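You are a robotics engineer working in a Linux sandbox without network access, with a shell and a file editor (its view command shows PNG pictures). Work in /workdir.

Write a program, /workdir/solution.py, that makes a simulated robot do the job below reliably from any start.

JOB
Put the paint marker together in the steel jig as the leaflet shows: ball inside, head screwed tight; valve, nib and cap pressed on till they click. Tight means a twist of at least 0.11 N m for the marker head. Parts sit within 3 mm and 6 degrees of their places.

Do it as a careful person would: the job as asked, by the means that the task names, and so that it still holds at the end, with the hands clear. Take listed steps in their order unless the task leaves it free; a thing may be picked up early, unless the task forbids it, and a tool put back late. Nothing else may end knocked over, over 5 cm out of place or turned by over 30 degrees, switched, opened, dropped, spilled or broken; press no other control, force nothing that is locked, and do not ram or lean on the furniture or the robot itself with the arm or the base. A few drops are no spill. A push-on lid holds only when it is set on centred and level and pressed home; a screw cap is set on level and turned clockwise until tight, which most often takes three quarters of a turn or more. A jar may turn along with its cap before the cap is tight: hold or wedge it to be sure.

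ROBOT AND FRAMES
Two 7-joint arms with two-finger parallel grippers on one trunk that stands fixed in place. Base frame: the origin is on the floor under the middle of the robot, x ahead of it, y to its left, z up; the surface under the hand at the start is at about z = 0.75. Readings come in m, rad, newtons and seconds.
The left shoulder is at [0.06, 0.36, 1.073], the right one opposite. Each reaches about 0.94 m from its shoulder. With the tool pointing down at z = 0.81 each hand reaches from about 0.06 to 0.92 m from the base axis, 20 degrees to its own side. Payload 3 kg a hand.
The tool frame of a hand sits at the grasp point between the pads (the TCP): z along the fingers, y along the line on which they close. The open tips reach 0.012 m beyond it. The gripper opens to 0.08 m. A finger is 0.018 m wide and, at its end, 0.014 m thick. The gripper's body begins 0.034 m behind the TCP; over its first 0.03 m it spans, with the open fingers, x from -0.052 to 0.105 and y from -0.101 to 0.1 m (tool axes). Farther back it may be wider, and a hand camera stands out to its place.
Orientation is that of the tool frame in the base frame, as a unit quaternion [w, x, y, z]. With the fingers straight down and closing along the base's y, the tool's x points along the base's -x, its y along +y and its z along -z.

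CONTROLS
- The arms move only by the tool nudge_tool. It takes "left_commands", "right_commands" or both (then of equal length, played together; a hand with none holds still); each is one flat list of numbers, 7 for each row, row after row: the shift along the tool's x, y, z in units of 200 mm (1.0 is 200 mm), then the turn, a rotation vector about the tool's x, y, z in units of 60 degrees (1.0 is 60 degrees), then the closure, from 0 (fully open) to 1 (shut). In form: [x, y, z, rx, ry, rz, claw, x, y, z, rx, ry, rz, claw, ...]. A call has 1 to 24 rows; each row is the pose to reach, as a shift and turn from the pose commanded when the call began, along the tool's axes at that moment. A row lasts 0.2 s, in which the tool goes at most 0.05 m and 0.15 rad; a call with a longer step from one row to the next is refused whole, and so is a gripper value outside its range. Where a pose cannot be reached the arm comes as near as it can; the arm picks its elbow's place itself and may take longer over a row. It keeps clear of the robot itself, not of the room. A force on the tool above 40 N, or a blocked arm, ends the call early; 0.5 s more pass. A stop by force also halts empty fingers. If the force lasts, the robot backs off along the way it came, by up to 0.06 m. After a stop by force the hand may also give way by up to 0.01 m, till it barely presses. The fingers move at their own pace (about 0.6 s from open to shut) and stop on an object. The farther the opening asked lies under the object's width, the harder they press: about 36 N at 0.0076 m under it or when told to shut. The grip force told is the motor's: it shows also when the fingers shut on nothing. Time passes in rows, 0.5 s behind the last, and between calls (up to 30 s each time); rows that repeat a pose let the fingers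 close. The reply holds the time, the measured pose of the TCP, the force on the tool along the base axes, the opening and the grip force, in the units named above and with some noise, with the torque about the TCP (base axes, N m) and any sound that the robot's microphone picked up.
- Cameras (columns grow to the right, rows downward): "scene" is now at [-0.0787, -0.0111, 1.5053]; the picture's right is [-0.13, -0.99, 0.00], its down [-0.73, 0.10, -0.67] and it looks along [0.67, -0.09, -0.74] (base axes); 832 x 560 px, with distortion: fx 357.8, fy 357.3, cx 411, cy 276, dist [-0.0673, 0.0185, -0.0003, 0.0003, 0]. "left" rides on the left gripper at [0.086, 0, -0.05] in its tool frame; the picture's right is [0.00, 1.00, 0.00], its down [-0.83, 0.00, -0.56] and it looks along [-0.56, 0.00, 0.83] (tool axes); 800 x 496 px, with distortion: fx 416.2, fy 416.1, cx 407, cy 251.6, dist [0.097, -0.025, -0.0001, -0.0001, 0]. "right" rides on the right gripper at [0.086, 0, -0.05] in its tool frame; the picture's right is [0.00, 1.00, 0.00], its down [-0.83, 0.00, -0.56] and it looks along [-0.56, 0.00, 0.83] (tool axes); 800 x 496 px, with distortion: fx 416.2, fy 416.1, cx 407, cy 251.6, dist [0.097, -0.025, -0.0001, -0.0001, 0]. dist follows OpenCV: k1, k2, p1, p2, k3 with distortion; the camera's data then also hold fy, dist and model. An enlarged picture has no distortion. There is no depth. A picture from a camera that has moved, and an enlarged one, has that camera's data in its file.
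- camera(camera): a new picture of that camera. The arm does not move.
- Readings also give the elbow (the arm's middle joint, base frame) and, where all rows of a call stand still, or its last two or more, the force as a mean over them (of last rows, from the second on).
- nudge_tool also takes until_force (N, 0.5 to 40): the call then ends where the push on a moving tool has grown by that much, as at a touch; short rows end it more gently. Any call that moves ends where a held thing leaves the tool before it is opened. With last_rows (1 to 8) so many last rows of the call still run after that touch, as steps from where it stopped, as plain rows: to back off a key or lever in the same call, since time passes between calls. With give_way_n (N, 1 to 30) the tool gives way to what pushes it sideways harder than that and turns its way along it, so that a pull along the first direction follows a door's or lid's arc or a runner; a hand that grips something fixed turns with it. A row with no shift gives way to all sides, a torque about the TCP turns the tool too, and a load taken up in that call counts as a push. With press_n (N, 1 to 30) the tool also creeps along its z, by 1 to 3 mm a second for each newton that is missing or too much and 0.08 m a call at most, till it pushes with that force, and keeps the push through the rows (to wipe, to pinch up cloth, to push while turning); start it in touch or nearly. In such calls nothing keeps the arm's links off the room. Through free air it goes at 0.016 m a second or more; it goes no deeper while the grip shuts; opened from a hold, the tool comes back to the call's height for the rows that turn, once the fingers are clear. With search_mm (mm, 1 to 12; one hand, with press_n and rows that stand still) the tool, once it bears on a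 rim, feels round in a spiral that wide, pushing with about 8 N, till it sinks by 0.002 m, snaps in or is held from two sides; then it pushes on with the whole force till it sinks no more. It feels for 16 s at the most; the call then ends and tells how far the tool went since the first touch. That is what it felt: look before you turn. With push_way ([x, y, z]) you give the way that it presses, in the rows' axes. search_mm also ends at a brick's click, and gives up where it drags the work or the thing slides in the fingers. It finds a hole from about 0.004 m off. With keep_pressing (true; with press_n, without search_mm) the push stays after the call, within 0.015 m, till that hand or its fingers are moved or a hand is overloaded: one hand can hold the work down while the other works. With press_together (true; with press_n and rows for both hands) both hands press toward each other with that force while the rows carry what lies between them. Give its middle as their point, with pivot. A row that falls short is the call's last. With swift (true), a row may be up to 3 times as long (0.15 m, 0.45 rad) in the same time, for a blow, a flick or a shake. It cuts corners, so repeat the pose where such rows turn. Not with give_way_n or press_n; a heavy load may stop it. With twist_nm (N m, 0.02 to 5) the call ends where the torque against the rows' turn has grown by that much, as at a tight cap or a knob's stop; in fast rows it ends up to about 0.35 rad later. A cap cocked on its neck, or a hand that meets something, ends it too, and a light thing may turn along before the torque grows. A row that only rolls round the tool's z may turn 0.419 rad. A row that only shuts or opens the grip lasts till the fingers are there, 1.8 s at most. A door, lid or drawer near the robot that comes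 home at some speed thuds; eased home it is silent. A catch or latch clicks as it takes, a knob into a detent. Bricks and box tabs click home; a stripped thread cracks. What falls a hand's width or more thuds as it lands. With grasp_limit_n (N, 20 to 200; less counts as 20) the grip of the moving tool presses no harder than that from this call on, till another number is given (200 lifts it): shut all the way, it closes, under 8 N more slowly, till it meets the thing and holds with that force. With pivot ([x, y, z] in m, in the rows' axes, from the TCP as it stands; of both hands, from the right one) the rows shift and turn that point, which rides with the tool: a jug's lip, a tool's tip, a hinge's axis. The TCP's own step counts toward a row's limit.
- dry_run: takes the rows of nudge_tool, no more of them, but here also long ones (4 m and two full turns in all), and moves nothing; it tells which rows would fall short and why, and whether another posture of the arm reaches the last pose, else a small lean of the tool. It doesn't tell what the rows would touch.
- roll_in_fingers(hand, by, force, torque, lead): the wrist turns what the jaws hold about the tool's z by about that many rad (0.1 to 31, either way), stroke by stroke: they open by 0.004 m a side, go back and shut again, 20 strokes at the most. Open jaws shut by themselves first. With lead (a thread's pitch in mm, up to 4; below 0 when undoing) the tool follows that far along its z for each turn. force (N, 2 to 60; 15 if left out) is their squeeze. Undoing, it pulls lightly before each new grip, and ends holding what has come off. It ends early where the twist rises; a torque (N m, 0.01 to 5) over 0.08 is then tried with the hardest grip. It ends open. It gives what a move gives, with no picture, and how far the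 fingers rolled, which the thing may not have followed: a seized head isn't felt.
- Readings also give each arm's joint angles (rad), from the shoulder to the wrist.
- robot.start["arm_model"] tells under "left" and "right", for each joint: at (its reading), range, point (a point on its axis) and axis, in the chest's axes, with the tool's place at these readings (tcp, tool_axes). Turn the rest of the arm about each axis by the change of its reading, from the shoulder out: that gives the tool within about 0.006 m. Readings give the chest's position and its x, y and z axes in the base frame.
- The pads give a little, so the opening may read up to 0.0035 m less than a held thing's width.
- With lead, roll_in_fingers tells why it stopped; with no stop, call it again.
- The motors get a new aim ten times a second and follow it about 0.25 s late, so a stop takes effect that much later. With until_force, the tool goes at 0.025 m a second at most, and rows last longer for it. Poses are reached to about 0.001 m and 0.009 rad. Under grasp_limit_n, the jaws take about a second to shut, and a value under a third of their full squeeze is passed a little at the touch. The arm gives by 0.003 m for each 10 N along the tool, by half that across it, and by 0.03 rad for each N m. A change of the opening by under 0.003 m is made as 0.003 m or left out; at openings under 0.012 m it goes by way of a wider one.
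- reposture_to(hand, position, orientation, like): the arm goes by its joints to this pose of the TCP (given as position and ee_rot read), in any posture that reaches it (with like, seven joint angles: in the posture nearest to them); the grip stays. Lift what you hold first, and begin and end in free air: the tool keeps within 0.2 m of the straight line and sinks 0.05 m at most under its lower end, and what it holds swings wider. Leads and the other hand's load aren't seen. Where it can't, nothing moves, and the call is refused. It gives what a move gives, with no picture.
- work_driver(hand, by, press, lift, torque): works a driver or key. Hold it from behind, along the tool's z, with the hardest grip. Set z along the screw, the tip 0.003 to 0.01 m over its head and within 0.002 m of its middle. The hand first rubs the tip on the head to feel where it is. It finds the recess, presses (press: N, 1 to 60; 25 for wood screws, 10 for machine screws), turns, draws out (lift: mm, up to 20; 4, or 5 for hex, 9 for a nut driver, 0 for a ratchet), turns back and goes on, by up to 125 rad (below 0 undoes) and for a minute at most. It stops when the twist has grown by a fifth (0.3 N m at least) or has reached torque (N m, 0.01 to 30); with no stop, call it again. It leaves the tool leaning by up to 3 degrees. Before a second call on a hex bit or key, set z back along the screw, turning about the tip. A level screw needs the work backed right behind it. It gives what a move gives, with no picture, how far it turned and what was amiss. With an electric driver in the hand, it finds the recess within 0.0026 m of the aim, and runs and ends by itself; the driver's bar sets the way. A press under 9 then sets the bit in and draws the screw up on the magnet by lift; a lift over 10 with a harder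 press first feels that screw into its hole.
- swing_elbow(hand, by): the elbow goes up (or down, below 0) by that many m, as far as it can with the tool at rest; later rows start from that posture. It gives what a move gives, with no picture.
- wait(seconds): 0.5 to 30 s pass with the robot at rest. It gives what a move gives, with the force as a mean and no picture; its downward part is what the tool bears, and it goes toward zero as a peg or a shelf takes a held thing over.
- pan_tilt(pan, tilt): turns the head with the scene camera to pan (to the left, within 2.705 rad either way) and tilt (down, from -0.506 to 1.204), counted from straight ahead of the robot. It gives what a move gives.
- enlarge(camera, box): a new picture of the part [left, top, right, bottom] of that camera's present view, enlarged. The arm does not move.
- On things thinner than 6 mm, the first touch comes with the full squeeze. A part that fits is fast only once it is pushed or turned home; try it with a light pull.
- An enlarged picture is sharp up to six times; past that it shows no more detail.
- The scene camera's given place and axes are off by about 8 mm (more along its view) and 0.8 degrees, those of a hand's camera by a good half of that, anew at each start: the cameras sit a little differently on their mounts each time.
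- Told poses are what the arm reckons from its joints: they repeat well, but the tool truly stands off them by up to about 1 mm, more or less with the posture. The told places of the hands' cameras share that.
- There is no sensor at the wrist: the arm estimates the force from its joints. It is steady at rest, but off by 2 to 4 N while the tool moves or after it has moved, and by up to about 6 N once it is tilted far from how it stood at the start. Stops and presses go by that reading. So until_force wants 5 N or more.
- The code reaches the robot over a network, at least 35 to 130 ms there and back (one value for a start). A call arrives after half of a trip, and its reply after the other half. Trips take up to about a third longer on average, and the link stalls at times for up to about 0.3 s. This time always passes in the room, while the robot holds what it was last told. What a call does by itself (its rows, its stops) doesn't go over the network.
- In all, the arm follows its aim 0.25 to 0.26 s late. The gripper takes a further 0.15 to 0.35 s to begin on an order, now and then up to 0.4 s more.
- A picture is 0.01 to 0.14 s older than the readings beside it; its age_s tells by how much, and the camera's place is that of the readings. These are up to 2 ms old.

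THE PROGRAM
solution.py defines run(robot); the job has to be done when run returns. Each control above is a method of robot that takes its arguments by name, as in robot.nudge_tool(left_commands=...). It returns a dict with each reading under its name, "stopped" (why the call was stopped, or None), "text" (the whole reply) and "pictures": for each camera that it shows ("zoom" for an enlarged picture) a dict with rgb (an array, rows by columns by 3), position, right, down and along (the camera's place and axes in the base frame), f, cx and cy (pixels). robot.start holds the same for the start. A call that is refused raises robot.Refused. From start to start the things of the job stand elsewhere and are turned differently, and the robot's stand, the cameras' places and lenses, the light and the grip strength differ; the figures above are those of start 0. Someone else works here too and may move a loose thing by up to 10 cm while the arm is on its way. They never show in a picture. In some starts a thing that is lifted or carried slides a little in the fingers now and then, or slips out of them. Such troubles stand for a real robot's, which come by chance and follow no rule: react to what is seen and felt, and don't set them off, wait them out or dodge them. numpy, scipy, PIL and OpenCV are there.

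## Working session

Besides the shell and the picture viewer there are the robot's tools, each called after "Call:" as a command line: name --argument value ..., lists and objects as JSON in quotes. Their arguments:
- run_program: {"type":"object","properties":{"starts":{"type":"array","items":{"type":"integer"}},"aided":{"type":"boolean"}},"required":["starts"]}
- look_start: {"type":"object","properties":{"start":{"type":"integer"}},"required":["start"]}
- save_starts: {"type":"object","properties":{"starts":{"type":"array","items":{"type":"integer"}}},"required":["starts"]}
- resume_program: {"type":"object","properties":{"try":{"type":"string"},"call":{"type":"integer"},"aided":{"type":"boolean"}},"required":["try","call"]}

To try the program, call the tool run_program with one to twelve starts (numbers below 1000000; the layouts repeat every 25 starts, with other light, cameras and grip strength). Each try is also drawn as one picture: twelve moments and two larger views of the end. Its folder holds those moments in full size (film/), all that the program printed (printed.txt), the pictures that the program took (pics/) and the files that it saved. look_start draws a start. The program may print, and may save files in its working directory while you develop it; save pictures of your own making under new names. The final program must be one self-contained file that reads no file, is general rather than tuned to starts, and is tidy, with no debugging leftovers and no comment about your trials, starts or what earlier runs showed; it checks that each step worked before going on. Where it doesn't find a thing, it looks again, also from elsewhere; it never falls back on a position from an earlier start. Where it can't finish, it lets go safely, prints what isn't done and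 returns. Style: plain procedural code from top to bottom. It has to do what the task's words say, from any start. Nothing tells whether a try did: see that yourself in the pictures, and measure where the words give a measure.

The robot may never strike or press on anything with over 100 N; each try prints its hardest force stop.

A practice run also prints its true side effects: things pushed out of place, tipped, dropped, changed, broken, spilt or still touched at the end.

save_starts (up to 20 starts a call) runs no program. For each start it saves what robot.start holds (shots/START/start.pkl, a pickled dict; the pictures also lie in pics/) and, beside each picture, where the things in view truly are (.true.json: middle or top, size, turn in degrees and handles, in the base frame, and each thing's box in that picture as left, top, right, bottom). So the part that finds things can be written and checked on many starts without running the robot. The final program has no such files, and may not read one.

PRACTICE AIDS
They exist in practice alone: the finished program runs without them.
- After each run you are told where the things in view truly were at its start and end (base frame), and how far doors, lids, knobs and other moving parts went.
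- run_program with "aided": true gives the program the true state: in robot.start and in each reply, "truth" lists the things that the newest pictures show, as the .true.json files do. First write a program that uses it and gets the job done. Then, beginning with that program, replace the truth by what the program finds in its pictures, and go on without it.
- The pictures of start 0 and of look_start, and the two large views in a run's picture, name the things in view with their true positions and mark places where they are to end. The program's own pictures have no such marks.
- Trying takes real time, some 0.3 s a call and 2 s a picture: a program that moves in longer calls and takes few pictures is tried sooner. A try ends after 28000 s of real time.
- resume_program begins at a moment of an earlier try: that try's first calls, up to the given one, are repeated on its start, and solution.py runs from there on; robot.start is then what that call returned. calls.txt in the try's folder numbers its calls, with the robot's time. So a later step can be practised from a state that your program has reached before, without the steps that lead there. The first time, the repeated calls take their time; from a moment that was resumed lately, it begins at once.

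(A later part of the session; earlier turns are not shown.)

```bash
cd /workdir && cat p4_plan.py
```

```text
# --------------------------------------------------------------- clearance

def post(radius, height, half=(0, 0)):
    return [solid([(0, 0), (radius, 0), (radius, height), (0, height)], "board", half)]


# What stands on and round the board, from the middle of its underside, with how much it may be grazed (m).
ON_BOARD = [
    (shift([0, 0, -0.001]), post(0.01, 8, (155, 90)), 1.0 * MM),
    (shift([-0.06, 0.05, 0]), post(12.5, 16), 1.5 * MM),
    (shift([0.08, 0.055, 0]), post(8.5, 16), 1.5 * MM),
    (shift([0.132, 0.02, 0]), post(14, 22), 1.5 * MM),
]
LEAFLET = (pose(about("x", 27.0), [0.02, -0.35, -0.03]), post(10, 320, (210, 55)), -0.01)
WORKPLACE = ON_BOARD + [
    LEAFLET,
    (shift([-0.162, -0.261, 0]), post(37, 46), -0.004),
    (shift([0.378, -0.101, 0]), post(45, 90), -0.008),
    (shift([0.365, -0.315, 0]), post(120, 130), -0.008),
    (shift([0.73, 0, 0]), post(10, 150, (300, 600)), -0.008),
]
LEAST_GAP = 2.6 * MM


def grid(xs, ys, zs, radius):
    points = np.stack(np.meshgrid(xs, ys, zs), -1).reshape(-1, 3)
    return np.c_[points, np.full(len(points), radius)] * MM


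def gripper(opening):
    """The hand as balls (x, y, z, radius) in the tool's frame."""
    finger = np.vstack([grid(np.linspace(-9, 9, 5), [0, 7, 14.5], [12.5, 8, 3.5, -1, -5], 0),
                        grid([-8, 0, 8], [11, 16], [-12], 3), grid([-8, 0, 8], [10, 21], [-20, -28], 4)])
    fingers = [(finger + [0, opening / 2, 0, 0]) * [1, side, 1, 1] for side in (-1, 1)]
    across = np.linspace(-93, 93, 12)
    body = [grid([-16, 0, 16], across, [-42], 10), grid([-43, 43], across, [-53], 11),
            grid([-30, 30], [-90, 90], [-75, -100], 22), grid([-36], [-45, 0, 45], [-85], 20),
            grid([62], np.linspace(-45, 45, 5), [-55], 13), grid([79], np.linspace(-45, 45, 5), [-61], 13),
            grid([96], np.linspace(-45, 45, 5), [-69], 13), grid([85], [-30, 30], [-95], 30),
            grid([0], [0], [-110, -160, -210], 65)]
    return np.vstack(fingers + body)


def arm_balls(hand, q):
    """The forearm and wrist as balls, for rows of joint angles."""
    _, points, axes = forward(hand, q)
    share, aside, radius = np.array([(0, 0, 0.1), (0.25, 0, 0.09), (0.5, 0, 0.08), (0.75, 0, 0.07), (1, 0, 0.07)] + [
        (share, aside, 0.06) for share in (0.7, 1) for aside in (-0.07, 0.07)]).T[..., None]
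    centres = points[:, None, 3] * (1 - share) + points[:, None, 4] * share + axes[:, None, 5] * aside
    return np.concatenate([centres, np.broadcast_to(radius, centres.shape[:2] + (1,))], 2)


def carried(poses, balls):
    centres = np.einsum("nij,kj->nki", poses[:, :3, :3], balls[:, :3]) + poses[:, None, :3, 3]
    return np.concatenate([centres, np.broadcast_to(balls[:, 3:], centres.shape[:2] + (1,))], 2)


def obstacles(wanted=None):
    things = [(state["board"] @ T, shape, graze) for T, shape, graze in WORKPLACE] if state["board"] is not None else []
    return things + [(T, SHAPES[name], 2.2 * MM * (name == wanted)) for name, T in state["at"].items()]


def clearance(balls, things):
    """For each row of balls, the least gap to the table and the things; up to 5 cm."""
    gaps = np.minimum(balls[..., 2] - balls[..., 3] - TABLE_Z + 2 * MM, 0.05)
    for T, shape, graze in things:
        local = apply(inverse(T), balls[..., :3])
        extent = np.abs(surface(shape)).max(0)
        near = np.all(np.abs(local) < extent + 0.05 + balls[..., 3:], -1)
        gaps[near] = np.minimum(gaps[near], distance(shape, local[near]) - balls[near][:, 3] + graze)
    return gaps.min(1)


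def arm_clearance(hand, q, beside=None):
    """Gaps of the forearm to the things, and of the whole arm to the other arm (as it stands, or in posture beside)."""
    coarse = grid([0, 50], [-45, 45], [-70], 70)
    own, others = (np.concatenate([arm_balls(h, angles), carried(forward(h, angles)[0], coarse)], 1)
                   for h, angles in ((hand, q), (other(hand), joints(other(hand))[None] if beside is None else beside)))
    apart = np.linalg.norm(own[:, :, None, :3] - others[0, :, :3], axis=3) - own[:, :, None, 3] - others[0, :, 3]
    return np.minimum(clearance(own[:, :-len(coarse)], obstacles()), apart.min((1, 2)))


# ------------------------------------------------------------------ travel

def hull(hand):
    """The hand with what it holds, as balls."""
    balls = gripper(width(hand))
    if state["held"].get(hand):
        name, in_hand = state["held"][hand]
        points = apply(in_hand, surface(SHAPES[name])[::5])
        balls = np.vstack([balls, np.c_[points, np.zeros(len(points))]])
    return balls


def glide(hand, q, goal):
    """Goes by the joints to a posture and its pose, in legs short enough to keep to the planned way."""
    first = joints(hand)
    legs = int(np.max(np.abs(q - first) * [1.3, 2, 1.3, 2, 1.3, 1.3, 0.3])) + 1
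    for leg in range(1, legs + 1):
        like = first + (q - first) * leg / legs
        T = goal if leg == legs else forward(hand, like[None])[0][0]
        x, y, z, w = Rotation.from_matrix(T[:3, :3]).as_quat()
        stopped = order("reposture_to", hand=hand, position=T[:3, 3].tolist(), orientation=[w, x, y, z],
                        like=like.tolist())["stopped"]
        if stopped == "refused":
            stopped = not follow(hand, forward(hand, np.linspace(joints(hand), like, 12))[0][1:])
        if stopped:
            return False
    return True


def travel(hand, goal, q=None):
    """Goes to a pose through free air: up as far as needed, across by the joints, and down."""
    if q is None:
        q = solve(hand, goal[None])[0][0]
    balls, things, best = hull(hand), obstacles(), None
    for height in (0, 0.93, 0.98, 1.03, 1.08, 1.14, 1.2, 1.28):
        ends = np.array([tool(hand), goal])
        raised = ends[:, 2, 3] < height
        ends[raised, 2, 3] = height
        high = np.array([joints(hand), q])
        if raised.any():
            high[raised] = solve(hand, ends[raised], high[raised], 15)[0]
            ends[raised] = forward(hand, high[raised])[0]
        way = np.linspace(*high, int(np.abs(high[1] - high[0]).max() / 0.05) + 3)
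        gap = min(clearance(carried(forward(hand, way)[0], balls), things).min(), arm_clearance(hand, way).min())
        if best is None or gap > best[0] + 2 * MM:
            best = (gap, ends, high, raised)
        if gap > 0.03:
            break
    gap, ends, high, raised = best
    if gap < 5 * MM or (raised[0] and not follow(hand, [ends[0]])):
        return False
    if np.abs(high[1] - joints(hand)).max() < 0.15:
        return follow(hand, [ends[1], goal])
    return glide(hand, high[1], ends[1]) and (not raised[1] or follow(hand, [goal]))


def park(hand):
    goal = pose(DOWN, [0.26, 0.5 * SIDE[hand], 1.15])
    return np.linalg.norm(tool(hand)[:3, 3] - goal[:3, 3]) < 0.02 or travel(hand, goal)


# ------------------------------------------------------- choosing the grasp

# Heights on each part for the pads' lowest corner, the best first (mm).
HOLD = {"barrel": (58, 66, 48), "ball": (1, 2.5), "valve": (14.8, 17), "ring": (1, 3, -2), "head": (7, 13, 1),
        "nib": (17.5, 20), "cap": (16, 21, 26, 9, 3)}
# Height of each part's underside over the barrel's: where it first meets the marker, and where it is home (mm).
MOUTH = {"barrel": 24, "ball": 101, "valve": 99, "ring": 113, "head": 110, "nib": 132, "cap": 152.5}
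HOME = {"barrel": 0, "ball": 101, "valve": 87, "ring": 101, "head": 86.7, "nib": 117.5, "cap": 117.3}
THREAD_LENGTH = 6
POCKET_FLOOR = 12 * MM
PAD_MIDDLE = 3.75 * MM
STAND_OFF = 0.08
PUSH_LENGTH = 0.045
LEANS = (-75, -60, -50, -40, -30, -15, 0, 15, 30, 45, 60)
ASIDES = (-7.5, -5, -2.5, 0, 2.5, 5, 7.5)


def settled(name, T):
    """The same pose with the freedom that the part's symmetry leaves taken out."""
    if name == "ball":
        return shift(middle(name, T) - HEIGHT[name] / 2 * UP)
    if name == "ring" and T[2, 2] < 0:
        T = flipped(name, T)
    if name != "ring" and angle(T[:3, 2], UP) < 2.5:
        R = swing(T[:3, 2], UP) @ T[:3, :3]
        T = pose(R, apply(T, HEIGHT[name] * UP) - HEIGHT[name] * UP)
    if name in ("jig", "barrel"):
        return T
    y = unit(np.cross(T[:3, 2], UP if abs(T[2, 2]) < 0.98 else [1.0, 0, 0]))
    return pose(np.array([np.cross(y, T[:3, 2]), y, T[:3, 2]]).T, T[:3, 3])


def span(name, low, high, spin):
    """The part's greatest width between two heights (mm), along its y when turned by spin."""
    heights = np.linspace(low, high, 40) * MM
    return 2 * max(np.interp(heights, body["profile"][:, 1], body["profile"][:, 0], 0, 0).max()
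                   + body["half"][int(spin % 180 == 0)] for body in SHAPES[name])


def grasps(name, lows, leans, play, skew=0.0):
    """Ways to hold a part across its axis, each with the tool's pose in the part's frame.

    With skew (degrees) the fingers come down askew, and the part turns to suit them as they shut.
    """
    ways = []
    spins = {spin: pose(about("z", spin), [0, 0, 0]) for spin in range(0, 360, 90 if name == "barrel" else 15)}
    for low, lean, aside in itertools.product(lows, leans, ASIDES):
        R = about("y", float(lean)) @ DOWN
        across, half = np.abs(R[::2, ::2]) @ [9, 8.75]
        if abs(aside) > across - 3.7:
            continue
        grasp = pose(R, np.array([aside, 0, low + half]) * MM - PAD_MIDDLE * R[:, 2])
        cost = 1.5 * (aside / across) ** 2 + abs(lean) / 90 + 0.4 * (lean > 0) + 0.5 * (not -65 < lean < 35) + 0.3 * (low != lows[0])
        widths = {spin: span(name, low, low + 2 * half, spin) for spin in (0, 90)}
        askew = turned_about((low + half) * MM * UP, about("x", skew)) @ grasp
        for spin, spun in spins.items():
            side = spin % 180 * (name == "barrel")
            ways.append({"grasp": spun @ grasp, "approach": spun @ askew, "kind": (low, lean, aside, side),
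                         "span": widths[side], "opening": widths[side] + 2 * play, "cost": cost})
    return ways


def loose_grasps(name, skew):
    """Ways to hold a part only to move it aside: anywhere across it, or by its two ends."""
    lows = [share * HEIGHT[name] / MM - 10 for share in (0.5, 0.35, 0.65, 0.2, 0.8)]
    ways = grasps(name, lows, range(-165, 181, 15), (3 + abs(skew) / 6) * MM, skew)
    ways = [dict(way, cost=0.5 * (way["kind"][2] / 5) ** 2 + 0.3 * (way["kind"][0] != lows[0])) for way in ways]
    backs = {"valve": (3, 5), "ring": (3, 5), "nib": (3, 5), "head": (7,), "cap": (7,)}.get(name, ()) * (skew == 0)
    for spin, aside, back in itertools.product(range(0, 360, 15), ASIDES if name == "nib" else ASIDES[1:-1], backs):
        for R in about("z", float(spin)) @ about("x", [90.0, -90.0]):
            grasp = pose(R, HEIGHT[name] / 2 * UP + R @ [aside * MM, 0, -PAD_MIDDLE - back * MM])
            ways.append({"grasp": grasp, "approach": grasp, "kind": (aside, "ends", back), "span": HEIGHT[name],
                         "opening": HEIGHT[name] + 6 * MM, "cost": 0.6 + 0.5 * (aside / 5) ** 2 + back / 15})
    return ways


def penalty(gap):
    return np.where(gap < LEAST_GAP, np.inf, 0.8 * np.maximum(0, 1 - gap / (8 * MM)) ** 2 + 0.2 * (1 - gap / 0.05))


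def hand_cost(poses, opening, things):
    """How near the hand comes to things at these poses and on the way to them along its fingers."""
    gaps = np.full(len(poses), 0.05)
    for back in (0, 0.008, 0.02, 0.04, 0.06, STAND_OFF):
        free = gaps >= LEAST_GAP
        if free.any():
            balls = carried(poses[free] @ shift(-back * UP), gripper(0.08 if back == STAND_OFF else opening))
            gaps[free] = np.minimum(gaps[free], clearance(balls, things))
    return penalty(gaps)


def arm_cost(hand, poses, before):
    """Cost of the arm's postures at these poses and at those before them, with the latter postures."""
    q, strain = solve(hand, poses)
    q_before, strain_before = solve(hand, before, q, 12)
    return strain + 0.5 * strain_before + penalty(clearance(arm_balls(hand, q), obstacles()) / 2), q_before


def seat(name, height):
    """Where a part is when its underside is that high (mm) on the marker's axis."""
    base = state["at"]["jig"] @ shift(POCKET_FLOOR * UP) if name == "barrel" else state["at"]["marker"]
    return base @ shift(height * MM * UP)


def landing(name):
    """How high (mm) a part's underside is when it has only been set on."""
    return HOME[name] + THREAD_LENGTH * (name == "head")


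def fittings(name, way, hands):
    """For each hand, the best way to fit the part that it holds like this: cost, pose over the marker, posture."""
    turns = pose(about("z", np.arange(0, 360, 180.0 if name == "barrel" else 15.0)), [0, 0, 0]) @ way["grasp"]
    home = seat(name, landing(name) + 4 * (name == "ring")) @ turns
    above = seat(name, MOUTH[name] + (45 if name == "barrel" else 25)) @ turns
    cost = hand_cost(home, way["opening"], [thing for thing in obstacles("marker") if thing[1] is not SHAPES[name]])
    free = np.flatnonzero(np.isfinite(cost))
    best = {hand: (np.inf, None, None) for hand in hands}
    for hand in hands if len(free) else ():
        more, q = arm_cost(hand, home[free], above[free])
        more += 2 * np.maximum(0, SIDE[hand] * home[free, 1, 2])
        k = np.argmin(cost[free] + more)
        best[hand] = (cost[free][k] + more[k], above[free][k], q[k])
    return best


def reachable(name, ways, poses, cost, things):
    """The ways whose tool poses by a part a hand can get to, with hand, pose and posture, the cheapest first."""
    openings = np.array([way["opening"] for way in ways])
    for opening in set(openings):
        same = (openings == opening) & np.isfinite(cost)
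        cost[same] += hand_cost(poses[same], opening, things)
    free = np.flatnonzero(np.isfinite(cost))
    found = []
    for hand in HANDS if len(free) else ():
        more, q = arm_cost(hand, poses[free], poses[free] @ shift(-STAND_OFF * UP))
        away = np.linalg.norm(tool(hand)[:3, 3] - state["at"][name][:3, 3]) > 0.2
        found += [dict(ways[k], hand=hand, pose=poses[k], q=angles,
                       cost=cost[k] + extra + 0.8 * (away or gap_angle(tool(hand), poses[k]) > 8))
                  for k, extra, angles in zip(free, more, q) if np.isfinite(extra)]
    return sorted(found, key=lambda way: way["cost"])


def pickings(name, ways):
    """Those of the ways by which a hand can pick the part where it lies, the cheapest first."""
    poses = state["at"][name] @ np.array([way["approach"] for way in ways])
    cost = np.array([way["cost"] for way in ways]) + 2 * poses[:, 2, 1] ** 2
    cost[(poses[:, 2, 2] > -0.55) | (np.abs(poses[:, 2, 1]) > 0.55)] = np.inf
    return reachable(name, ways, poses, cost, obstacles(name))


def choose(name):
    """The best way to pick a part from which the same hand can fit it; None if there is none."""
    best, least, known = None, np.inf, {}
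    for lows, play, extra in ((HOLD[name][:1], 4.5 * MM, 0.0), (HOLD[name], 2.8 * MM, 0.6)):
        for way in pickings(name, grasps(name, lows, LEANS, play)) if least > 3 else ():
            if way["cost"] + extra > least:
                break
            if way["kind"] not in known:
                known[way["kind"]] = fittings(name, way, HANDS)
            total = way["cost"] + extra + known[way["kind"]][way["hand"]][0]
            if total < least:
                best, least = dict(way, total=total), total
    return best


def free_places(hand):
    """A few places on the table or the board with the most room round them, for that hand."""
    cells = apply(state["board"], grid(range(-240, 101, 20), range(-160, 241, 20), [12], 0)[:, :3])
    edge = off_axis(ON_BOARD[0][1][0], apply(inverse(state["board"]), cells))
    room = np.min([np.abs(edge) + 0.012] + [distance(shape, apply(inverse(T), cells)) for T, shape, _ in obstacles()[1:]], 0)
    worth = np.minimum(room, 0.09) - 0.1 * np.linalg.norm(cells[:, :2] - [0.55, 0.15 * SIDE[hand]], axis=1)
    cells[:, 2] = np.where(edge < 0, BOARD_Z, TABLE_Z)
    places = []
    for k in np.argsort(-worth):
        if len(places) < 3 and all(np.linalg.norm(cells[k] - place) > 0.07 for place in places):
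            places.append(cells[k])
    return places


def placings(name, way):
    """Ways to set a held part down in a free place (standing, lying, or as it lay), the cheapest first."""
    spins = range(0, 360, 90 if name == "barrel" else 10)
    rests = [np.eye(3)] + [about("y", 90.0) @ about("z", float(spin)) for spin in spins if name not in ("ball", "ring")]
    held = [R @ way["grasp"][:3, :3] for R in rests]
    rests = [R for R, H in zip(rests, held) if H[2, 2] < 0.1 and abs(H[2, 1]) < (0.1 if R[2, 2] < 0.5 else 1.1)]
    rests = [(R, (R[2, 2] < 0.5) * (2.0 if name == "barrel" else 0.5)) for R in rests]
    rests.append((way["pose"][:3, :3] @ way["grasp"][:3, :3].T, 2.5))
    parts, cost = [], []
    for (R, dislike), place, yaw in itertools.product(rests, free_places(way["hand"]), range(0, 360, 30)):
        R = about("z", float(yaw)) @ R
        sunk = (surface(SHAPES[name]) @ R[2]).min()
        parts.append(pose(R, place - R @ (HEIGHT[name] / 2 * UP) * [1, 1, 0] - sunk * UP))
        cost.append(dislike)
    poses = shift(2 * MM * UP) @ np.array(parts) @ way["grasp"]
    cost = cost + hand_cost(poses, way["opening"], obstacles())
    more, q = arm_cost(way["hand"], poses, shift(0.05 * UP) @ poses)
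    return [{"part": parts[k], "q": q[k], "cost": cost[k] + more[k]}
            for k in np.argsort(cost + more) if np.isfinite(cost[k] + more[k])]


def choose_loose(name):
    """The best way to pick a part in order to set it down elsewhere; None if there is none."""
    best, least, tried = None, np.inf, set()
    ways = pickings(name, loose_grasps(name, 0))
    if not ways or ways[0]["cost"] > 4:
        ways = pickings(name, [way for skew in (0, -18, 18) for way in loose_grasps(name, skew)])
    for way in ways:
        kind = (way["hand"], way["kind"][1], way["kind"][-1])
        if way["cost"] > least or len(tried) > 11:
            break
        if kind not in tried:
            tried.add(kind)
            total = way["cost"] + min([placing["cost"] for placing in placings(name, way)] + [np.inf])
            if total < least:
                best, least = dict(way, total=total), total
    return best


def pushes(name, yaw):
    """Ways to push a part toward that heading (degrees) with a fingertip, the cheapest first."""
    heading, sweep = about("z", yaw), PUSH_LENGTH * about("z", yaw)[:, 0]
    points = apply(state["at"][name], surface(SHAPES[name]))
    others = [thing for thing in obstacles() if thing[1] is not SHAPES[name]]
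    track = np.pad(points[::3] + np.linspace(0, 1, 6)[:, None, None] * sweep, ((0, 0), (0, 0), (0, 1)))
    gaps = clearance(track, [(T, shape, 0.0) for T, shape, _ in others])
    if gaps.min() < min(gaps[0], 0) - 1.5 * MM:
        return []
    rear, aside = (points @ heading[:, 0]).min(), middle(name, state["at"][name]) @ heading[:, 1]
    levels = [z for z in np.array([TABLE_Z, BOARD_Z, BOARD_Z + 0.008]) + 3 * MM if z < points[:, 2].max() - 3 * MM]
    leans = [(0.0, 0.0)] + list(itertools.product((20.0, 40.0), np.arange(0.0, 360, 45)))
    ways = []
    for (lean, toward), spin, opening, side in itertools.product(leans, (0.0, 90.0, 180.0, 270.0), (0, 0.08), (-1, 1)):
        R = about("z", toward) @ about("y", lean) @ about("z", spin - toward) @ DOWN
        tip = on_finger(FINGER_BLOCKS[0], side, opening) @ R.T
        for level, gap in itertools.product(levels, (3.5 * MM, 9 * MM)):
            place = [rear - gap - tip[:, 0].max(), aside - tip[tip[:, 2].argsort()[:4], 1].mean(), level - tip[:, 2].min()]
            ways.append({"pose": pose(heading @ R, heading @ place), "opening": opening, "sweep": sweep,
                         "cost": lean / 40 + 50 * gap + 80 * max(0, level - points[:, 2].mean())})
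    if not ways:
        return []
    poses, cost = np.array([way["pose"] for way in ways]), np.array([way["cost"] for way in ways])
    for share, opening in itertools.product((0.33, 0.67, 1), (0, 0.08)):
        same = np.array([way["opening"] == opening for way in ways]) & np.isfinite(cost)
        cost[same] += hand_cost(shift(share * sweep) @ poses[same], opening, others) / 3
    return reachable(name, ways, poses, cost, obstacles())


def choose_push(name):
    """The best way to push a part to where it can be picked up; None if there is none."""
    T, best, least = state["at"][name], None, np.inf
    rolls = name != "ball" and abs(T[2, 2]) < 0.7
    for yaw in np.degrees(np.arctan2(T[1, 2], T[0, 2])) * rolls + np.arange(0, 360, 90 if rolls else 45):
        for way in pushes(name, yaw)[:1]:
            state["at"][name] = shift(way["sweep"]) @ T
            total = way["cost"] + min([picking["cost"] for picking in pickings(name, loose_grasps(name, 0))] + [12])
            state["at"][name] = T
            if total < least:
                best, least = dict(way, total=total), total
    return best
```

```bash
cd /workdir && cat p6_job.py
```

```text
# --------------------------------------------------- picking up, setting down

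def look_closely(hand, name):
    """Measures a part from the present pose and one beside it, and with it the board and the part's neighbours."""
    here, point = tool(hand), middle(name, state["at"][name])
    beside = here @ shift([[0, 0.055, -0.015], [0, -0.055, -0.015], [0.04, 0, -0.04], [0, 0, -0.06]])
    q, strain = solve(hand, beside, joints(hand), 15)
    free = np.isfinite(strain) & (clearance(carried(beside, gripper(0.08)), obstacles()) > 0.012) & (arm_clearance(hand, q) > 0.012)
    views = []
    for stop in list(beside[free][:1]) + [here]:
        follow(hand, [stop])
        views.append(zoom_on(hand, name, point, 12 * MM))
    around = look_at(hand, point + 0.07 * np.array([[1, 1, 0], [1, -1, 0], [-1, 1, 0], [-1, -1, 0]]))
    if around is not None:
        before = state["board"]  #DEV
        state["board"] = fit_board(state["board"], [around], 3 * MM, 0.004)
        dshow(around, [(state["board"], board_edges)], 'board'); print('   board moved', (state["board"] - before)[:2, 3] * 1000)  #DEV
    if not recognise(name, views, point, 12 * MM):
        return False
    for neighbour in set(state["at"]) - {name, "marker", "jig"}:
        T = state["at"][neighbour]
        if distance(SHAPES[neighbour], apply(inverse(T), point)) < 0.06:
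            spot_check(hand, neighbour, T)
    return True


def holds(hand):
    """Whether the hand still has what it took; if not, it opens."""
    if hand in state["held"] and width(hand) < 4 * MM:
        print("The %s slipped out of the fingers." % state["held"].pop(hand)[0])
        set_fingers(hand, 0.08)
    return hand in state["held"]


def approach(name, chooser):
    """Brings a hand before a part, in the way that the chooser likes best after a close look; returns that way."""
    way = chooser(name)
    for _ in range(4):
        if way is None:
            return None
        hand = way["hand"]
        print(name, chooser.__name__, hand, way.get('kind'), '%.2f' % way['total'])  #DEV
        park(other(hand))
        set_fingers(hand, 0.08)
        if not (travel(hand, way["pose"] @ shift(-STAND_OFF * UP), way["q"]) and look_closely(hand, name)):
            return None
        way = chooser(name)
        if way is not None and way["hand"] == hand and gap_angle(tool(hand), way["pose"]) < 20:
            print('   then', way.get('kind'), '%.2f' % way['total'])  #DEV
            return way if follow(hand, [way["pose"] @ shift(-STAND_OFF * UP)]) else None
    return None


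def reach_down(way):
    """Sets the fingers and takes them the rest of the way; True if they get there."""
    hand = way["hand"]
    set_fingers(hand, way["opening"])
    return follow(hand, [way["pose"] @ shift(-0.04 * UP)], 0.015) and creep(hand, way["pose"]) < 3 * MM


def take(name, chooser):
    """Grips a part and lifts it; returns the way in which it is held, or None."""
    way = approach(name, chooser)
    if way is None:
        return None
    hand = way["hand"]
    if reach_down(way):
        set_fingers(hand, 0)
        dsay('gripped', hand); print('   goal', way['pose'][:3, 3] * 1000, 'span %.1f' % (way['span'] * 1000))  #DEV
        if -4.5 * MM < width(hand) - way["span"] < 2 * MM:
            part = state["at"].pop(name) @ way["approach"] @ inverse(way["grasp"])
            in_hand = inverse(tool(hand)) @ part
            in_hand[1, 3] = inverse(way["grasp"])[1, 3]
            state["held"][hand] = (name, in_hand)
            follow(hand, [shift(0.045 * UP) @ tool(hand)], 0.012)
            if holds(hand):
                return way
    dsay('NOT TAKEN', hand)  #DEV
    set_fingers(hand, max(way["opening"], width(hand) + 4 * MM))
    follow(hand, [shift(0.02 * UP) @ way["pose"] @ shift(-0.05 * UP)], 0.015)
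    return None


def push_aside(name):
    way = approach(name, choose_push)
    if way is None:
        return
    hand = way["hand"]
    if reach_down(way):
        short = creep(hand, shift(way["sweep"]) @ way["pose"])
        print('NOTE pushed', way['sweep'] * 1000, 'short %.1f' % (short * 1000))  #DEV
        state["at"][name] = shift(max(0, 0.9 - short / PUSH_LENGTH) * way["sweep"]) @ state["at"][name]
        follow(hand, [shift(-0.07 * way["sweep"]) @ tool(hand)], 2 * MM)
    follow(hand, [tool(hand) @ shift(-0.06 * UP)], 0.012)


def let_go(hand, way):
    """Opens the fingers a little and draws them back from what they held."""
    state["held"].pop(hand, None)
    set_fingers(hand, max(way["opening"], width(hand) + 7 * MM))
    follow(hand, [tool(hand)] * 3 + [tool(hand) @ shift(-0.06 * UP)], 0.012)
    set_fingers(hand, 0.08)


def in_its_turn(name, T, chooser):
    """The chooser's way for a part at that pose, once the parts before it have gone into the marker."""
    present, earlier = state["at"], list(HOLD)[:list(HOLD).index(name)]
    state["at"] = {part: U for part, U in present.items() if part not in earlier} | {name: T}
    if earlier:
        state["at"].setdefault("marker", seat("barrel", 0))
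    model_marker(earlier)
    way = chooser(name)
    state["at"] = present
    model_marker(state["done"])
    return way


def set_down(way):
    """Sets the held part down in a free place, best so that it can be fitted from there, or else where it lay."""
    hand = way["hand"]
    name, in_hand = state["held"][hand]
    options = placings(name, way)
    for option in options[:24:4]:
        option["cost"] += (in_its_turn(name, settled(name, option["part"]), choose) or {"total": 20})["total"] - 30
    goals = [(option["part"] @ inverse(in_hand), option["q"]) for option in sorted(options, key=lambda o: o["cost"])[:5]]
    park(other(hand))
    for goal, q in goals + [(way["pose"], way["q"])]:
        print('   set down', name, middle(name, goal @ in_hand) * 1000, (goal @ in_hand)[:3, 2])  #DEV
        if not holds(hand) or travel(hand, shift(0.05 * UP) @ goal, q):
            break
    if holds(hand):
        lowest = apply(held_pose(hand), surface(SHAPES[name]))[:, 2].min()
        creep(hand, shift((TABLE_Z - 3 * MM - lowest) * UP) @ tool(hand))
        dsay('down', hand); print('   goal', goal[:3, 3] * 1000)  #DEV
        state["at"][name] = settled(name, held_pose(hand))
        let_go(hand, way)


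def move_aside(name):
    way = take(name, choose_loose)
    if way is not None:
        set_down(way)


def in_the_way(name):
    """The nearest loose part without which this one could be picked up; None if there is none."""
    point = middle(name, state["at"][name])
    others = set(state["at"]) - {name, "jig", "marker"}
    for neighbour in sorted(others, key=lambda part: np.linalg.norm(middle(part, state["at"][part]) - point)):
        T = state["at"].pop(neighbour)
        helps = choose_loose(name) is not None
        state["at"][neighbour] = T
        if helps and choose_loose(neighbour) is not None:
            return neighbour
    return None


def make_room(name):
    """Moves a part that can't be fitted from where it lies, or a neighbour in its way, or else pushes it clear."""
    mover = name if choose_loose(name) is not None else in_the_way(name)
    if mover is None:
        push_aside(name)
    else:
        move_aside(mover)


# ----------------------------------------------------------------- fitting

CLICKING = ("valve", "nib", "cap")
FIRM_PUSH = 31.0
TIGHT = 0.22
PITCH = 2.0


def ease_off(hand, axis, rest):
    for _ in range(4):
        push = (force(hand) - rest) @ axis
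        if push > 3:
            nudge(hand, [shift(0.35 * MM * push * axis) @ tool(hand)] * 3)


def insert(hand):
    """Lowers the held part along the axis in small steps, giving way to what guides it.

    True if it clicked, or came to rest no higher than it should.
    """
    name = state["held"][hand][0]
    axes, rest, clicks = seat(name, 0)[:3, :3], force(hand), state["clicks"]
    aim, near = np.zeros(2), landing(name) + (5 if name == "ring" else 3.5)
    for _ in range(70):
        push, place = (force(hand) - rest) @ axes, offset(hand)
        print('         %.1f %.1f %.1f  F %.0f %.0f %.1f' % (*place, *push))  #DEV
        limit = 9.0 if place[2] > near else FIRM_PUSH if name in CLICKING else 5.0
        if state["clicks"] > clicks or push[2] > limit or place[2] < landing(name) - (0 if name == "ball" else 9):
            break
        sideways = np.linalg.norm(push[:2])
        if push[2] < 3 and sideways < 3:
            aside = 0.5 * (aim - place[:2])
        else:
            aside = 0.25 * max(0.0, sideways - 1.5) * unit(push[:2])
            aim = place[:2] + aside
        stopped = nudge(hand, [shift(axes @ np.r_[aside, -2.0] * MM) @ tool(hand)] * 3)["stopped"]
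        if stopped or not holds(hand):
            break
    if hand not in state["held"]:
        return False
    depth = offset(hand)[2]
    ease_off(hand, axes[:, 2], rest)
    return state["clicks"] > clicks or (depth <= near and (name == "ball" or depth > landing(name) - 9))


def feel_for_hole(hand):
    """Feels round from where the held part bears on a rim, and takes where it sinks in for the axis."""
    name = state["held"][hand][0]
    down = -seat(name, 0)[:3, 2] @ tool(hand)[:3, :3]
    nudge(hand, [tool(hand)] * 3, press_n=8, search_mm=4, push_way=down.tolist())
    if holds(hand):
        astray = seat(name, 0)[:3, :2] @ offset(hand)[:2] * MM
        state["held"][hand] = (name, inverse(tool(hand)) @ shift(-astray) @ held_pose(hand))
        nudge(hand, [tool(hand) @ shift(-2 * MM * down)] * 3)


def fit(name, way):
    """Carries the held part to the marker, lines it up and lowers it in; True if it went in and was let go."""
    hand = way["hand"]
    cost, above, q = fittings(name, way, [hand])[hand]
    if not (np.isfinite(cost) and travel(hand, above, q) and holds(hand)):
        return False
    watched = name != "ball" and watch(other(hand), lined_up(hand, MOUTH[name] + 5))
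    print('   watched', watched)  #DEV
    for attempt in range(3):
        for height in (6, 3):
            if not (holds(hand) and measure(hand, watched)):
                return False
            move_exactly(hand, lined_up(hand, MOUTH[name] + height), 0.005, until_force=8)
        went_in = holds(hand) and insert(hand)
        if not went_in and attempt > 0 and holds(hand) and offset(hand)[2] > landing(name):
            feel_for_hole(hand)
            went_in = holds(hand) and insert(hand)
        if went_in:
            let_go(hand, way)
            return True
        print('   JAM')  #DEV
        if holds(hand):
            follow(hand, [shift((MOUTH[name] + 8 - offset(hand)[2]) * MM * seat(name, 0)[:3, 2]) @ tool(hand)], 0.005)
    return False


def over_marker(height, by_camera=False):
    """Brings a hand, or its camera, over the marker, pointing down its axis.

    Returns the hand and its pose for going on to that height (mm).
    """
    poses = seat("marker", height) @ pose(about("z", np.arange(0, 360, 15.0)) @ DOWN, [0, 0, 0])
    options = []
    for hand in HANDS:
        frame = inverse(state["camera"][hand]["mount"]) if by_camera else np.eye(4)
        goals, before = poses @ frame, poses @ shift(-STAND_OFF * UP) @ frame
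        cost, q = arm_cost(hand, goals, before)
        cost += 0.3 * np.abs(q[:, 6] - state["arm"][hand]["range"][6].mean())
        options += [(cost[k], hand, goals[k], before[k], q[k]) for k in np.argsort(cost)[:2] if np.isfinite(cost[k])]
    for _, hand, goal, before, q in sorted(options, key=lambda option: option[0]):
        park(other(hand))
        set_fingers(hand, 0.08)
        if travel(hand, before, q):
            return hand, goal
    return None, None


def seen_from_above(hand, goal):
    """Corrects the marker's pose, and the tool's goal with it, by the hand's view of it."""
    before, points = state["at"]["marker"], surface(SHAPES["marker"])
    view = look_at(hand, apply(before, points[points[:, 2] > 0.08]), 0.015)
    T, support = refine("marker", before, [view], 3 * MM, 2.5 * MM, 0.008)
    dshow(view, [(T, edges_of('marker'))], 'above'); print('   above %.2f' % support, (apply(T, 0.12 * UP) - apply(before, 0.12 * UP)) * 1000)  #DEV
    state["at"]["marker"] = T if support > 0.3 else before
    return state["at"]["marker"] @ inverse(before) @ goal


def ball_inside():
    """Whether a look down the neck shows the ball, as a light disc on the barrel's dark floor."""
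    hand = over_marker(170, by_camera=True)[0]
    if hand is None:
        return False
    circle = about("z", np.arange(0, 360, 15.0))[:, :, 0]
    view = look_at(hand, apply(seat("marker", 99), 0.011 * circle))
    light = np.log(cv2.GaussianBlur(view["rgb"].mean(2), (0, 0), 2) + 0.016)
    centres = grid(np.arange(-6, 7), np.arange(-6, 7), [0], 0)[:, None, :3]
    inner, outer = (sample(light, project(view, apply(seat("marker", 10), centres + radius * MM * circle))) for radius in (4.8, 8))
    dshow(view, [], 'neck'); print('NOTE neck %.2f' % np.percentile(inner - outer, 25, axis=1).max())  #DEV
    return np.percentile(inner - outer, 25, axis=1).max() > 0.3


def press_home(name):
    """Pushes a part that sits on the marker home with the fingertips; True if it clicks or is as deep as it goes."""
    top = HOME[name] + HEIGHT[name] / MM + 12.3
    hand, goal = over_marker(top)
    if hand is None:
        return False
    goal, clicks = seen_from_above(hand, goal), state["clicks"]
    set_fingers(hand, 0)
    follow(hand, [goal @ shift(-0.03 * UP)], 0.015)
    rest = force(hand)
    creep(hand, goal)
    for _ in range(16):
        if state["clicks"] == clicks and (rest - force(hand)) @ goal[:3, 2] < FIRM_PUSH:
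            nudge(hand, [tool(hand) @ shift(1.5 * MM * UP)] * 3)
            dsay('press', hand)  #DEV
    short = (goal[:3, 3] - tool(hand)[:3, 3]) @ goal[:3, 2]
    follow(hand, [goal @ shift(-STAND_OFF * UP)], 0.01)
    set_fingers(hand, 0.08)
    return state["clicks"] > clicks or abs(short) < 2.5 * MM


def screw_tight():
    """Turns the head down its thread; True if it goes a good way and then twice meets the twist asked for.

    A head that binds early is undone again, so that it can settle level.
    """
    hand, goal = over_marker(landing("head") + 24)
    if hand is None:
        return False
    goal = seen_from_above(hand, goal)
    set_fingers(hand, 0.043)
    stops = 0
    if follow(hand, [goal @ shift(-0.04 * UP)], 0.015) and creep(hand, goal) < 3 * MM:
        for _ in range(6):
            reply = order("roll_in_fingers", hand=hand, by=14, force=15, torque=TIGHT, lead=PITCH)
            dsay('rolled', hand)  #DEV
            rolled = reply.get("fingers rolled", 0.0)
            state["rolled"] += rolled
            twisted = "twist" in (reply["stopped"] or "")
            stops = stops * (rolled < 0.6) + 1 if twisted else 0
            if stops == 2:
                break
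    cocked = stops == 2 and state["rolled"] < 0.6 * 2 * np.pi * THREAD_LENGTH / PITCH
    if cocked:
        order("roll_in_fingers", hand=hand, by=-state["rolled"] - 1.5, force=30, lead=-PITCH)
        state["rolled"] = 0.0
    set_fingers(hand, 0.048)
    follow(hand, [tool(hand) @ shift(-STAND_OFF * UP)], 0.015)
    return stops == 2 and not cocked


# ------------------------------------------------------------------ the job

STEPS = {"barrel": "barrel set in the jig", "ball": "ball put in the barrel", "valve": "valve pressed on",
         "ring": "ring put on the valve", "head": "head screwed tight", "nib": "nib pressed in", "cap": "cap pressed on"}


def inspect(name):
    """Looks at a part from close above it; True if it is there."""
    point = middle(name, state["at"][name])
    poses = shift(point) @ pose(about("z", np.arange(-60, 61, 30.0)) @ DOWN, [0, 0, 0])
    for height, hand in itertools.product((0.17, 0.24), sorted(HANDS, key=lambda hand: -SIDE[hand] * point[1])):
        poses[:, 2, 3] = TABLE_Z + height
        q, cost = solve(hand, poses)
        cost += 0.1 * np.abs(np.arange(-2, 3)) + penalty(clearance(carried(poses, gripper(0.08)), obstacles()) - 0.03)
        k = np.argmin(cost)
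        if np.isfinite(cost[k]) and park(other(hand)) and travel(hand, poses[k], q[k]) and look_closely(hand, name):
            return True
    return False


def take_stock(names):
    """Looks where these parts and the jig are now; False if the jig is not to be found."""
    jig = state["at"].get("jig")
    if "jig" in survey(names + ["jig"]):
        return False
    if state["at"]["jig"] is not jig:
        if "marker" in state["at"]:
            state["at"]["marker"] = seat("barrel", 0)
        inspect("jig")
        print('NOTE jig', derr('jig', state['at']['jig']))  #DEV
        if "marker" in state["at"]:
            state["at"]["marker"] = seat("barrel", 0)
    return True


def about_to_roll_off(name):
    """Whether a round part lies on the board with its side over the board's edge."""
    T = inverse(state["board"]) @ state["at"][name]
    centre, radius = middle(name, T), SHAPES[name][0]["profile"][:, 0].max()
    sides = centre + np.outer((-1, 1), unit(np.cross(T[:3, 2], UP))) * (radius + 1 * MM)
    return abs(T[2, 2]) < 0.1 and centre[2] > radius + 4 * MM and off_axis(ON_BOARD[0][1][0], sides).max() > 0


def badly_placed(name):
    """Whether a part may roll off the board, or no hand could pick it up with the marker standing in the jig."""
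    return name in state["at"] and (name in ("head", "nib", "cap") and about_to_roll_off(name) or not any(
        in_its_turn(name, state["at"][name], chooser) for chooser in (choose, choose_loose)))


def is_on(name):
    """Whether a look from above shows the part on the marker, or in it."""
    if name == "ball":
        return ball_inside()
    hand = over_marker(landing(name) + HEIGHT[name] / MM + 12)[0]
    return hand is not None and shows_on_marker(name, hand)


def expect_on(name, on):
    """Reckons with the marker as it is with that part on it, or without."""
    model_marker(state["done"] + [name] * on)
    if on:
        state["at"].setdefault("marker", seat("barrel", 0))
    elif name == "barrel":
        state["at"].pop("marker", None)


def put_on(name, choosy):
    """Takes a part that lies about and sets it on the marker; True if it is seen there afterwards.

    One that lies so that it can't be fitted (or, if choosy, only awkwardly) is just moved to a better place.
    """
    expect_on(name, False)
    direct = choose(name)
    if direct is None or (choosy and direct["total"] > 4):
        loose = choose_loose(name)
        if direct is None and loose is None:
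            inspect(name)
            direct = choose(name)
        if direct is None or (loose is not None and loose["total"] < direct["total"] - 0.5):
            make_room(name)
            return False
    way = take(name, choose)
    if way is None:
        return False
    hand, fitted = way["hand"], fit(name, way)
    if holds(hand):
        set_down(way)
        return False
    expect_on(name, True)
    return fitted and (name != "ball" and shows_on_marker(name, hand) or is_on(name))


def mount(name):
    """Does one step of the leaflet, starting afresh from a look round whenever something goes amiss."""
    misses = 0
    for attempt in range(12):
        clicks = state["clicks"]
        if misses > 2 or not take_stock(list(STEPS)[len(state["done"]):]):
            return False
        if name in state["at"]:
            if not put_on(name, attempt == 0):
                continue
        else:
            expect_on(name, True)
            if not is_on(name):
                misses += 1
                continue
        if name == "head":
            if screw_tight():
                return True
        elif name not in CLICKING or state["clicks"] > clicks or press_home(name):
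            return True
    return False


def assemble():
    for hand in HANDS:
        calibrate(hand, state["robot"].start["pictures"][hand], tool(hand))
    if not take_stock(list(STEPS)):
        return
    save('s0')  #DEV
    for name in list(STEPS)[1:]:
        for _ in range(4):
            if not badly_placed(name):
                break
            print('SHUT IN', name)  #DEV
            if choose_loose(name) is None:
                inspect(name)
            make_room(name)
            take_stock(list(STEPS))
    for name in STEPS:
        if not mount(name):
            return
        state["done"].append(name)
        model_marker(state["done"])
        save(name)  #DEV


def run(robot):
    state.update(robot=robot, reply=robot.start, closure=dict.fromkeys(HANDS, 0.0), camera={}, board=None,
                 at={}, held={}, done=[], clicks=0, rolled=0.0)
    state['truth'] = {t['name']: t for t in robot.start.get('truth', [])}  #DEV
    load_arms(robot.start)
    assemble()
    for hand in HANDS:
        park(hand)
    left = [text for name, text in STEPS.items() if name not in state["done"]]
    print("Not done: " + ", ".join(left) + "." if left else "The marker is put together.")
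```

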